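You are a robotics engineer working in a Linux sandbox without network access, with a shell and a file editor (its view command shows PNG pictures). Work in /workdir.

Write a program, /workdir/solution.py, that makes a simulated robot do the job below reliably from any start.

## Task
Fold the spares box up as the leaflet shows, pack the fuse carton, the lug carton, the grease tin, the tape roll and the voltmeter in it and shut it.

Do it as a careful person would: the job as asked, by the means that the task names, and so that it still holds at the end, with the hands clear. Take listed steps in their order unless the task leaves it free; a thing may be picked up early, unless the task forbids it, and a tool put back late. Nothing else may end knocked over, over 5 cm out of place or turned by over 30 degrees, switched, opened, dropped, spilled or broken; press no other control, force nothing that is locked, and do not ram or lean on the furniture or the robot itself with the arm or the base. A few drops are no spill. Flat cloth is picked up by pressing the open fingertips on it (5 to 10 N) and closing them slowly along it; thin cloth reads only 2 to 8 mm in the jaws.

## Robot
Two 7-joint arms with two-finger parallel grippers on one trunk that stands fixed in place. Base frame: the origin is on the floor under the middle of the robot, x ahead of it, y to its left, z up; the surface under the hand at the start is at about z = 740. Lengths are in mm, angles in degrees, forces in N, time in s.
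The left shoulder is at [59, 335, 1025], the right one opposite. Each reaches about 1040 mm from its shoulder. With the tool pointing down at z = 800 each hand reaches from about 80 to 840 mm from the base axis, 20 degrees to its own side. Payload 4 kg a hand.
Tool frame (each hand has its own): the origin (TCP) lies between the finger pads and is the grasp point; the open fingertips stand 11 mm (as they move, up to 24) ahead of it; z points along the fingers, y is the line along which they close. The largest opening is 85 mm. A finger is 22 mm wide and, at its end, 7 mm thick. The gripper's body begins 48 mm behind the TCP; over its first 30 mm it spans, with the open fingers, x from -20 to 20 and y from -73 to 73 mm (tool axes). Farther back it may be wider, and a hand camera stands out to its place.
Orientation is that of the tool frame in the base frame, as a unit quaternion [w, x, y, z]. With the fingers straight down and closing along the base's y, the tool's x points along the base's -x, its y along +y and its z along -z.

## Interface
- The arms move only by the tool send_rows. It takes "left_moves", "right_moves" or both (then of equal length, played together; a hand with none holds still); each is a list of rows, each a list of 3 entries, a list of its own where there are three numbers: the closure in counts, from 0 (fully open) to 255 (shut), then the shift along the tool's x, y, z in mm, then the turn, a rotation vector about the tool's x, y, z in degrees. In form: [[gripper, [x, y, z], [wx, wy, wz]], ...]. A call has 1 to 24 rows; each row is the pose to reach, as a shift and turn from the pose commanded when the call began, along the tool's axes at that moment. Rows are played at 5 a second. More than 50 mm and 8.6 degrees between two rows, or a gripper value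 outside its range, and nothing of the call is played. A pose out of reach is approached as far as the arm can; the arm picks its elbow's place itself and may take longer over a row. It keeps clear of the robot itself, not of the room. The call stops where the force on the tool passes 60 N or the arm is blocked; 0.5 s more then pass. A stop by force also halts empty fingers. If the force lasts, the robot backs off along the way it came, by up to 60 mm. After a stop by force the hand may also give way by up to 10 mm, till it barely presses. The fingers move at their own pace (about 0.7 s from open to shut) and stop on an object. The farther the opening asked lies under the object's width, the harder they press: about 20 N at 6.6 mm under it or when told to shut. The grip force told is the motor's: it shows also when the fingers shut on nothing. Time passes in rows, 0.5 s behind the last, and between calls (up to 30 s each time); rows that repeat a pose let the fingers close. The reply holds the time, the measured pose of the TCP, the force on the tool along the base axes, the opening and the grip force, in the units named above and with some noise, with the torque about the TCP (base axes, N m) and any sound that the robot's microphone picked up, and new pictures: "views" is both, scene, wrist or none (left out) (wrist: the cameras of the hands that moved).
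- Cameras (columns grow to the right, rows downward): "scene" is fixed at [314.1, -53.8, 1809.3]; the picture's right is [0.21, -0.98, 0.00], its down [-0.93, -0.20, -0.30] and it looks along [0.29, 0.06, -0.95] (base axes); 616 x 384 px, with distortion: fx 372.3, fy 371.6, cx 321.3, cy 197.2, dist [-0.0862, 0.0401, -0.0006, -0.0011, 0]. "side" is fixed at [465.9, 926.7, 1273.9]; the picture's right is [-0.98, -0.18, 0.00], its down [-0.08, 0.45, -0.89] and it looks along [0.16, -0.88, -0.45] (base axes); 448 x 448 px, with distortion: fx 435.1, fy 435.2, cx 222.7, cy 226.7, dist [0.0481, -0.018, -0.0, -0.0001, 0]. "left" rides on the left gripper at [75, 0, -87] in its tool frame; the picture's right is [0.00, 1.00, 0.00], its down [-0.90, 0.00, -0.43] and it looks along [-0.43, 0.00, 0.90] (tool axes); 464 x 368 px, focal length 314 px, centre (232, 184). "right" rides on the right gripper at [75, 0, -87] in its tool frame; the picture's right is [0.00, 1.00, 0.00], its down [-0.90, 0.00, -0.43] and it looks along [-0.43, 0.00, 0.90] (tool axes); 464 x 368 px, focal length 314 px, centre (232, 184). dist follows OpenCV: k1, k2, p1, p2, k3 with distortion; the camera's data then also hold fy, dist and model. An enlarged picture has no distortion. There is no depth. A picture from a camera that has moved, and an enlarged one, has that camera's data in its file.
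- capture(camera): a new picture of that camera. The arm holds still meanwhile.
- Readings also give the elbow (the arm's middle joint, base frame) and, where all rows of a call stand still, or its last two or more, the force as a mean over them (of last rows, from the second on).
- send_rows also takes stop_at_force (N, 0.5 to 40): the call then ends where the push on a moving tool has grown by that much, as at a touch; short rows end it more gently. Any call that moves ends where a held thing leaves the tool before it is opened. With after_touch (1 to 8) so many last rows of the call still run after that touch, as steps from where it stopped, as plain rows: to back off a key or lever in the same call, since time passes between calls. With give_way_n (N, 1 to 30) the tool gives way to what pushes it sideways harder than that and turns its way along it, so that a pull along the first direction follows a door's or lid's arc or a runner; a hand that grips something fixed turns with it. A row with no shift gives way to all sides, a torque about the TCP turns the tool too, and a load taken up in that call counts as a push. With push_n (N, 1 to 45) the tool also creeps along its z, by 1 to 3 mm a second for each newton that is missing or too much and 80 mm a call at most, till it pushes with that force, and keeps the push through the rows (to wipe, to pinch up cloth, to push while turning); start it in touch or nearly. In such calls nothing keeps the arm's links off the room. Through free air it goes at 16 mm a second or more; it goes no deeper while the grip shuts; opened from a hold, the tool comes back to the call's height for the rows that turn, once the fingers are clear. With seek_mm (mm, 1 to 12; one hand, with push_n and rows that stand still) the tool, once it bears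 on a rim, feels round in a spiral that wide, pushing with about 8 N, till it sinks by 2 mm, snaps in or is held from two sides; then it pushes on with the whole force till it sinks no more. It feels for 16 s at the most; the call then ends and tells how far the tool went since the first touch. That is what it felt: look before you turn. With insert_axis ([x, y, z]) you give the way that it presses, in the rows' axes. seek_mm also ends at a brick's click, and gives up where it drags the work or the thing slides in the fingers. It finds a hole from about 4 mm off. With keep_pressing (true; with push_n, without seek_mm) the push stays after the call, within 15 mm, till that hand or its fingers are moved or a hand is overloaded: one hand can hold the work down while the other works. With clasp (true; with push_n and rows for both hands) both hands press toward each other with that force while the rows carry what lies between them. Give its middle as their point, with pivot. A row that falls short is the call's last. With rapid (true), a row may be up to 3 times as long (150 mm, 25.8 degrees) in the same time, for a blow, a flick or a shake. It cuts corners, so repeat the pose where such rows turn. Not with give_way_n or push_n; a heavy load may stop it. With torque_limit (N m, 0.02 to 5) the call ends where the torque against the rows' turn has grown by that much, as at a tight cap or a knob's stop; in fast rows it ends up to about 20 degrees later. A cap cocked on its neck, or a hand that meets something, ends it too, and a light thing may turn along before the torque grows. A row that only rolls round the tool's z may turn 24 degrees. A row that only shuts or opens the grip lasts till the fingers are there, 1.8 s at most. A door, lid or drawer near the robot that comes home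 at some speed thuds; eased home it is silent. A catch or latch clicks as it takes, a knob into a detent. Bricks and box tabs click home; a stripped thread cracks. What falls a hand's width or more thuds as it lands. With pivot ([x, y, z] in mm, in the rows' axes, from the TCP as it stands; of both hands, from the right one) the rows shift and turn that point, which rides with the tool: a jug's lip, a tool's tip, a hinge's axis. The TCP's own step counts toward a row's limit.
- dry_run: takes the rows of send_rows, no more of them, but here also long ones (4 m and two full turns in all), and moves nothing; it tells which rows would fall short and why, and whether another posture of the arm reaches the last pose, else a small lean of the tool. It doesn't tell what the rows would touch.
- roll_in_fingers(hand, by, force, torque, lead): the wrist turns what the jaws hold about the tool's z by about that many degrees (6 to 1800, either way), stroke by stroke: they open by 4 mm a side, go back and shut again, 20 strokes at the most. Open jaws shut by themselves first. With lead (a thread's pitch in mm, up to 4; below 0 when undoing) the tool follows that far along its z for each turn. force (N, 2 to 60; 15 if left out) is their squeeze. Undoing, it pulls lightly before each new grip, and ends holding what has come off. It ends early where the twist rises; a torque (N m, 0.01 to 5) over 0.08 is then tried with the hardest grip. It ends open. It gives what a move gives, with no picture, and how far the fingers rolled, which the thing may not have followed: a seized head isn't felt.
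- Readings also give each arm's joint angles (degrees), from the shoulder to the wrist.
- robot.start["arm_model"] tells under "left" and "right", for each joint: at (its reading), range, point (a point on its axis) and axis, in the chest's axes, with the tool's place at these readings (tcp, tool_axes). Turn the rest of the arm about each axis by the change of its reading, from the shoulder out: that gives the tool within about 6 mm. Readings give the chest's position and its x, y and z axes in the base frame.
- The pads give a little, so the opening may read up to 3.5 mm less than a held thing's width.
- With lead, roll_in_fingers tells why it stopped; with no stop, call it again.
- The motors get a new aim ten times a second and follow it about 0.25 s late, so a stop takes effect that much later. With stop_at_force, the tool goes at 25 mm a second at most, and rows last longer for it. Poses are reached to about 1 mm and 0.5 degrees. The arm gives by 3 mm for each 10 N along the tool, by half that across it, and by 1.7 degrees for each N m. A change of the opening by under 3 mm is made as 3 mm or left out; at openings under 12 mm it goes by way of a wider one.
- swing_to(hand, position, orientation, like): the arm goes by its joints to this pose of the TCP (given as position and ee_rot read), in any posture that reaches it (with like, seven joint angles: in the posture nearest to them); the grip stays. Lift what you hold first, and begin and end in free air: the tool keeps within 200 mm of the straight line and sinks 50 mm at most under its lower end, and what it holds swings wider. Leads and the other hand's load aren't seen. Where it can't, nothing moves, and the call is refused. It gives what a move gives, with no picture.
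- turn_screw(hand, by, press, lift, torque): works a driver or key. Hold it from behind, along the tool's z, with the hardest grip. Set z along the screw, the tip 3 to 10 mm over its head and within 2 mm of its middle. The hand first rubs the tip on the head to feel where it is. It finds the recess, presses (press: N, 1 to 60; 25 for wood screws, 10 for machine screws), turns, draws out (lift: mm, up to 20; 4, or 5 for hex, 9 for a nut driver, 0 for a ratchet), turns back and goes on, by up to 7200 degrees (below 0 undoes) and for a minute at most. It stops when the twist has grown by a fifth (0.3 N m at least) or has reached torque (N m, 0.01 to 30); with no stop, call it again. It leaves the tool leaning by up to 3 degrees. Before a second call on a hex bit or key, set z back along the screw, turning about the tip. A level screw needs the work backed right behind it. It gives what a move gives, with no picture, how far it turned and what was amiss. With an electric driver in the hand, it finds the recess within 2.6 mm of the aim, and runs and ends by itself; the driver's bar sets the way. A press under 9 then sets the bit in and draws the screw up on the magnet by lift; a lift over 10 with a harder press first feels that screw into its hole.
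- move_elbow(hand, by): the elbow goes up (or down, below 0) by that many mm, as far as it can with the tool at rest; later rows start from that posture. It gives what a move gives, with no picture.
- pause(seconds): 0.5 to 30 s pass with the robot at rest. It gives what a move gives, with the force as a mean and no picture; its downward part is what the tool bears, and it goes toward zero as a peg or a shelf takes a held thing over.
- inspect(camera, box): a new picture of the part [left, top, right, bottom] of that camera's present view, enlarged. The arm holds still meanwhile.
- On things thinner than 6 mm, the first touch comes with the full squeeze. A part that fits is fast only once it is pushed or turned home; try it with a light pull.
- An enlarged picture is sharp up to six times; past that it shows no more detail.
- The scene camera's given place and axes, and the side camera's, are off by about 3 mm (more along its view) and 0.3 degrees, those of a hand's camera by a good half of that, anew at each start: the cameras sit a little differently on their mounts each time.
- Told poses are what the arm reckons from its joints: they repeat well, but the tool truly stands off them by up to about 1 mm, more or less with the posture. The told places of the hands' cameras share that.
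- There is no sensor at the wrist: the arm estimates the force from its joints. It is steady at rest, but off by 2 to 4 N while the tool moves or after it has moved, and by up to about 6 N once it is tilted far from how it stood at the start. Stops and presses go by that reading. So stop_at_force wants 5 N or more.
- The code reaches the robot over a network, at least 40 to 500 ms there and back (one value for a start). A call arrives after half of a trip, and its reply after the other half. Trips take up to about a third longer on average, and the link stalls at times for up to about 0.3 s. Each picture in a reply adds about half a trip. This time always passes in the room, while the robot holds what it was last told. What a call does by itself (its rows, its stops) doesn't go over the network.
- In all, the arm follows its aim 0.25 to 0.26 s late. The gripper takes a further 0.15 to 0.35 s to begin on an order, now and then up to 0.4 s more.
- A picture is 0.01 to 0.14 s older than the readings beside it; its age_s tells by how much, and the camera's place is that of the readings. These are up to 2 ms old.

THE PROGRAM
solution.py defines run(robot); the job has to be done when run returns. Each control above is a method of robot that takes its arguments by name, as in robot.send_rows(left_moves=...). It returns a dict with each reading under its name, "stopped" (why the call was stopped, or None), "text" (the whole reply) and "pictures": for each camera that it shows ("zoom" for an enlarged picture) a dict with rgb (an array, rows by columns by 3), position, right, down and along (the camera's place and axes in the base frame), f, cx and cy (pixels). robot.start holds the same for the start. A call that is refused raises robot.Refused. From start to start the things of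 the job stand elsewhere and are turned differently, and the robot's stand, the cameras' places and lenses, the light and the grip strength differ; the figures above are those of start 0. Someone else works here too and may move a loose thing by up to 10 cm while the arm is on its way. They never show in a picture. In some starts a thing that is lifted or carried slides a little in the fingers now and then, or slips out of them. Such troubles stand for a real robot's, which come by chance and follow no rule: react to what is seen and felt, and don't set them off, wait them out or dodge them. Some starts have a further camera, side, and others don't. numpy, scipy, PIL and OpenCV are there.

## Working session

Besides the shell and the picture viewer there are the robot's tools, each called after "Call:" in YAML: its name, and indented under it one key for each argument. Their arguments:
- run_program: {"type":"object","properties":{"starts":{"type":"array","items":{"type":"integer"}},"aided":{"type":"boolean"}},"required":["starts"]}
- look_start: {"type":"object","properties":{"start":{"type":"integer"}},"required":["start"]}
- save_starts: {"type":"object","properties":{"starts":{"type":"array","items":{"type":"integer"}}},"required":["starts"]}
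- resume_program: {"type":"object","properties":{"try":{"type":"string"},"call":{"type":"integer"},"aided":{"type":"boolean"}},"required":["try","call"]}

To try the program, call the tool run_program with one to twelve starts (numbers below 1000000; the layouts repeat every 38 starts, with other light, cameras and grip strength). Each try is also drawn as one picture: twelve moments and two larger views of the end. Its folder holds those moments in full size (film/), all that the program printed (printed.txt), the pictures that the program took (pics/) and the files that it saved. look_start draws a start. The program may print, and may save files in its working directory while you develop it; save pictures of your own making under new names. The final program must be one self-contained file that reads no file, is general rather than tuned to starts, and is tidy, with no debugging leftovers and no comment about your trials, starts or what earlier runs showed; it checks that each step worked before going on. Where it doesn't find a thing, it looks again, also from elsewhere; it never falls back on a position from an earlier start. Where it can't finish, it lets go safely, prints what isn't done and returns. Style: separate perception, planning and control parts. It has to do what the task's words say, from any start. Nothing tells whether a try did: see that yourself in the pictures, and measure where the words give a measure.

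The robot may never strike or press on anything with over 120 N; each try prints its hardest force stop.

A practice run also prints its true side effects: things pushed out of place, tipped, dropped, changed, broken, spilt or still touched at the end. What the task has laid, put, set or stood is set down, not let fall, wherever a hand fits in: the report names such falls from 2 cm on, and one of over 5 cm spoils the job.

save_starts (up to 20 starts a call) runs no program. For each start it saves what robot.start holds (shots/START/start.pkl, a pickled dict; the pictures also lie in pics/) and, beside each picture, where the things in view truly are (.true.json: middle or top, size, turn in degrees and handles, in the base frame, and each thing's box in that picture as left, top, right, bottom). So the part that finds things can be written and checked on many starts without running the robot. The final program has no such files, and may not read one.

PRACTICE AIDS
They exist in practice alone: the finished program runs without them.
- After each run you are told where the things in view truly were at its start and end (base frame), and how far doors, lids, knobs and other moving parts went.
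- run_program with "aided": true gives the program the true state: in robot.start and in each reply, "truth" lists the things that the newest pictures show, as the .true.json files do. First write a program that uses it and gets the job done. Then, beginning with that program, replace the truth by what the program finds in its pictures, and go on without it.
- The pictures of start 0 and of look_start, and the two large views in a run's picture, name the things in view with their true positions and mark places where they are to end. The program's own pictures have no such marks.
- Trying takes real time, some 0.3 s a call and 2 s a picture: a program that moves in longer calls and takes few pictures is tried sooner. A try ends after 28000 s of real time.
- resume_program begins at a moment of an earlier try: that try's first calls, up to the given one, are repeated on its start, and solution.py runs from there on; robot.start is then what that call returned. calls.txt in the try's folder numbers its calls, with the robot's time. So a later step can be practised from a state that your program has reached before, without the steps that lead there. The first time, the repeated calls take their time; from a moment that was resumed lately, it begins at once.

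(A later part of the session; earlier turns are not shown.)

View /workdir/tmp/b.png

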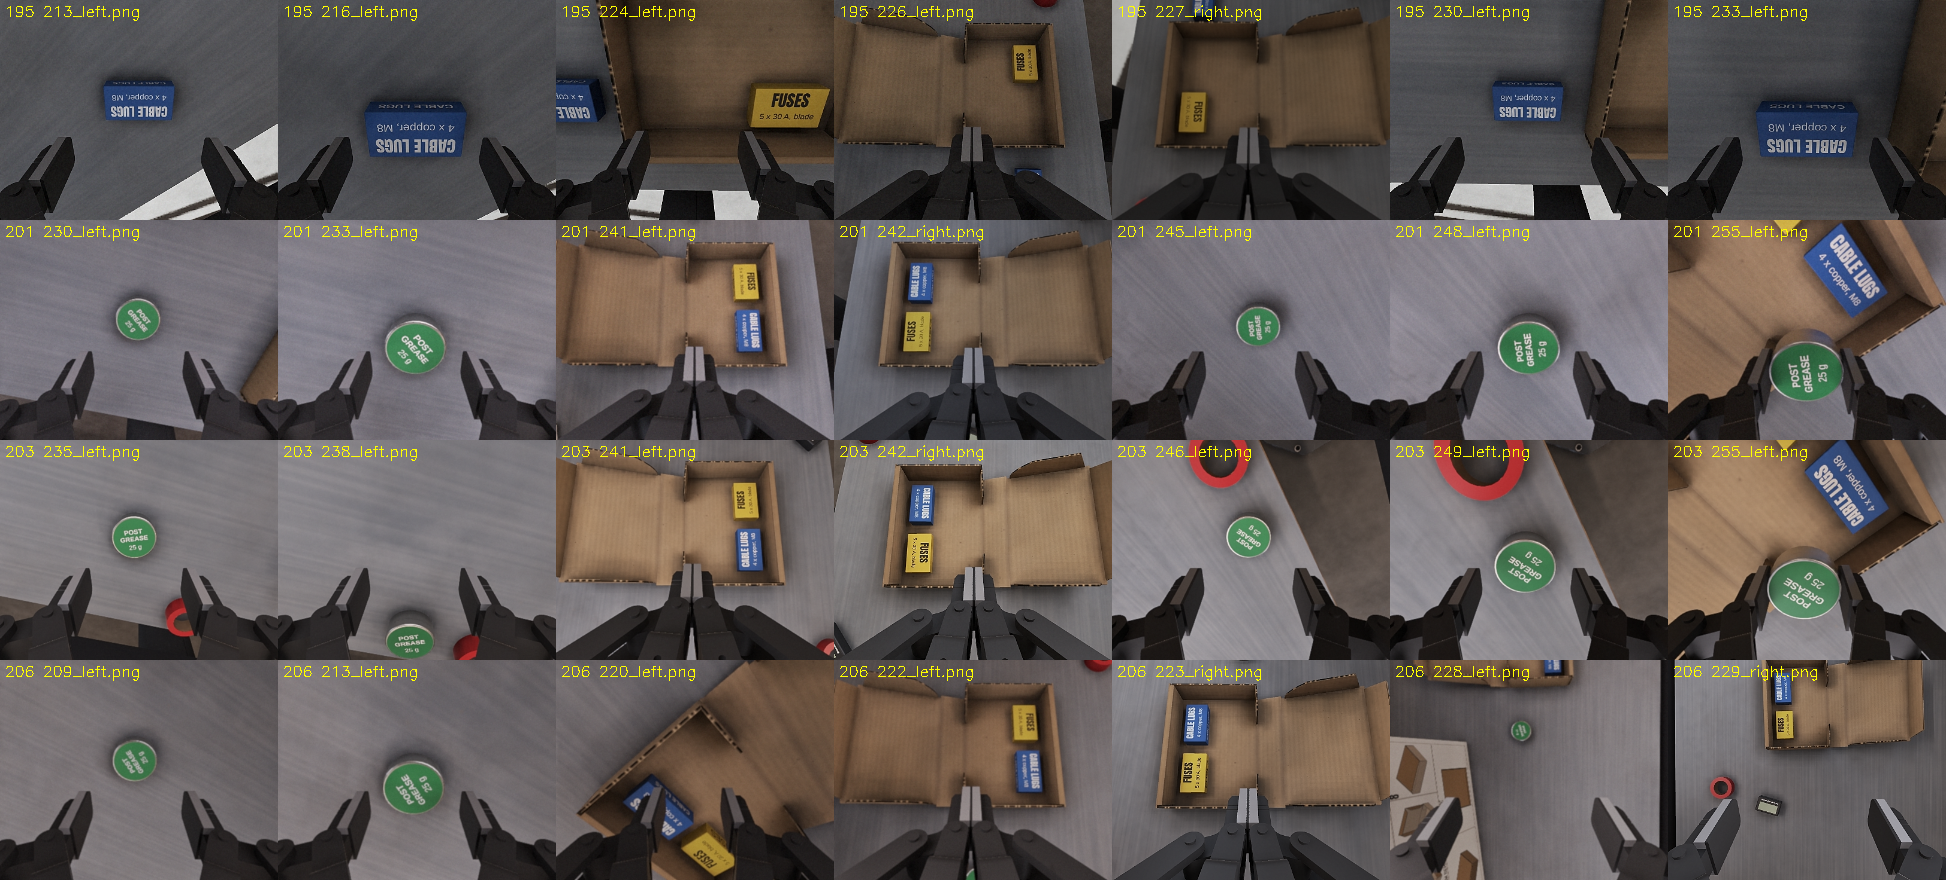

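```bash
cd /workdir; python - <<'EOF'
import cv2, glob, numpy as np
rows=[]
for s in (195,196,208):
    d=f'runs/083_start{s}'
    L=sorted(glob.glob(d+'/pics/*left.png')); R=sorted(glob.glob(d+'/pics/*right.png'))
    print(s, L[-3:], R[-4:])
    a=cv2.imread(L[-2]); b=cv2.imread(R[-3]); c=cv2.imread(L[-1])
    a=cv2.resize(a[30:270,300:440],None,fx=2.2,fy=2.2,interpolation=cv2.INTER_CUBIC)
    b=cv2.resize(b[30:270,30:170],None,fx=2.2,fy=2.2,interpolation=cv2.INTER_CUBIC)
    cv2.putText(a,str(s),(4,20),0,0.7,(0,255,255),2)
    rows.append(np.hstack([a,b]))
cv2.imwrite('tmp/c.png',np.hstack(rows))
EOF
ls runs/083_start195/film
```

```text
195 ['runs/083_start195/pics/303_left.png', 'runs/083_start195/pics/311_left.png', 'runs/083_start195/pics/322_left.png'] ['runs/083_start195/pics/302_right.png', 'runs/083_start195/pics/304_right.png', 'runs/083_start195/pics/312_right.png', 'runs/083_start195/pics/323_right.png']
196 ['runs/083_start196/pics/237_left.png', 'runs/083_start196/pics/245_left.png', 'runs/083_start196/pics/256_left.png'] ['runs/083_start196/pics/236_right.png', 'runs/083_start196/pics/238_right.png', 'runs/083_start196/pics/246_right.png', 'runs/083_start196/pics/257_right.png']
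208 ['runs/083_start208/pics/307_left.png', 'runs/083_start208/pics/315_left.png', 'runs/083_start208/pics/326_left.png'] ['runs/083_start208/pics/306_right.png', 'runs/083_start208/pics/308_right.png', 'runs/083_start208/pics/316_right.png', 'runs/083_start208/pics/327_right.png']
00_0s.png
01_23s.png
02_46s.png
03_65s.png
04_93s.png
05_122s.png
06_167s.png
07_214s.png
08_265s.png
09_331s.png
10_433s.png
11_522s.png
```

View /workdir/tmp/c.png

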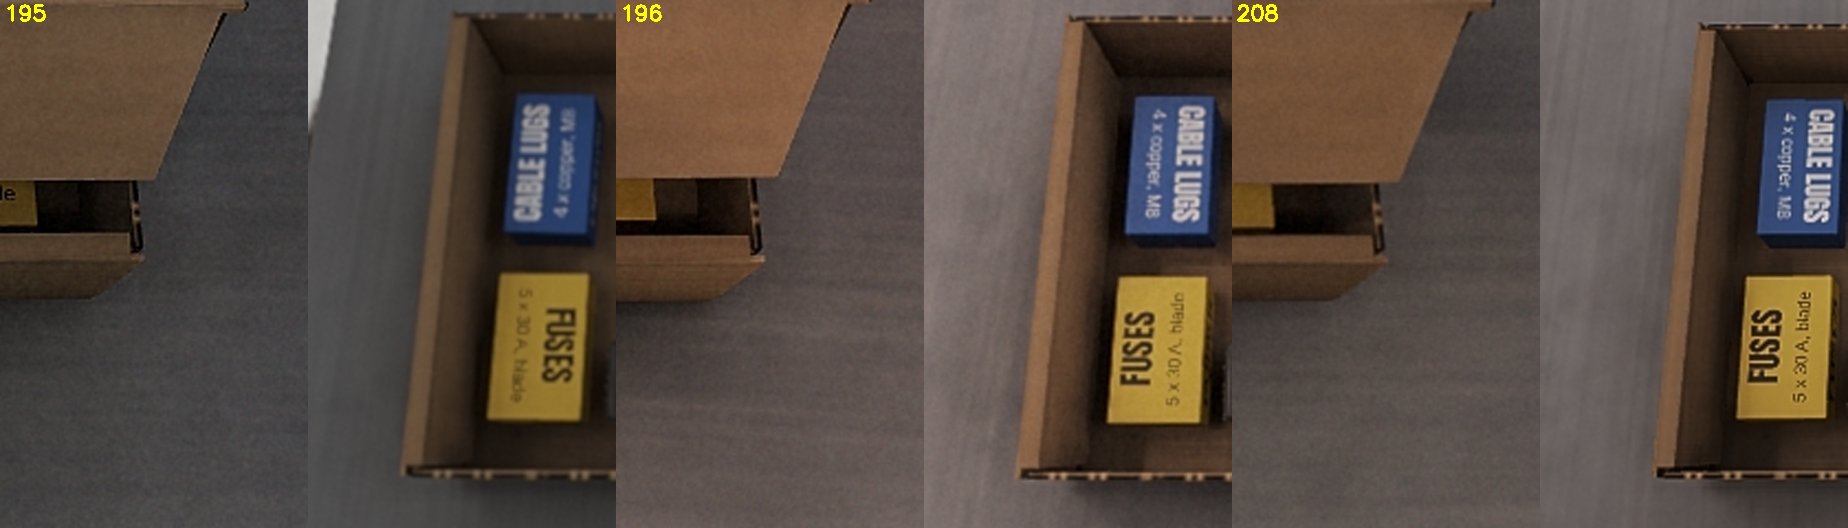

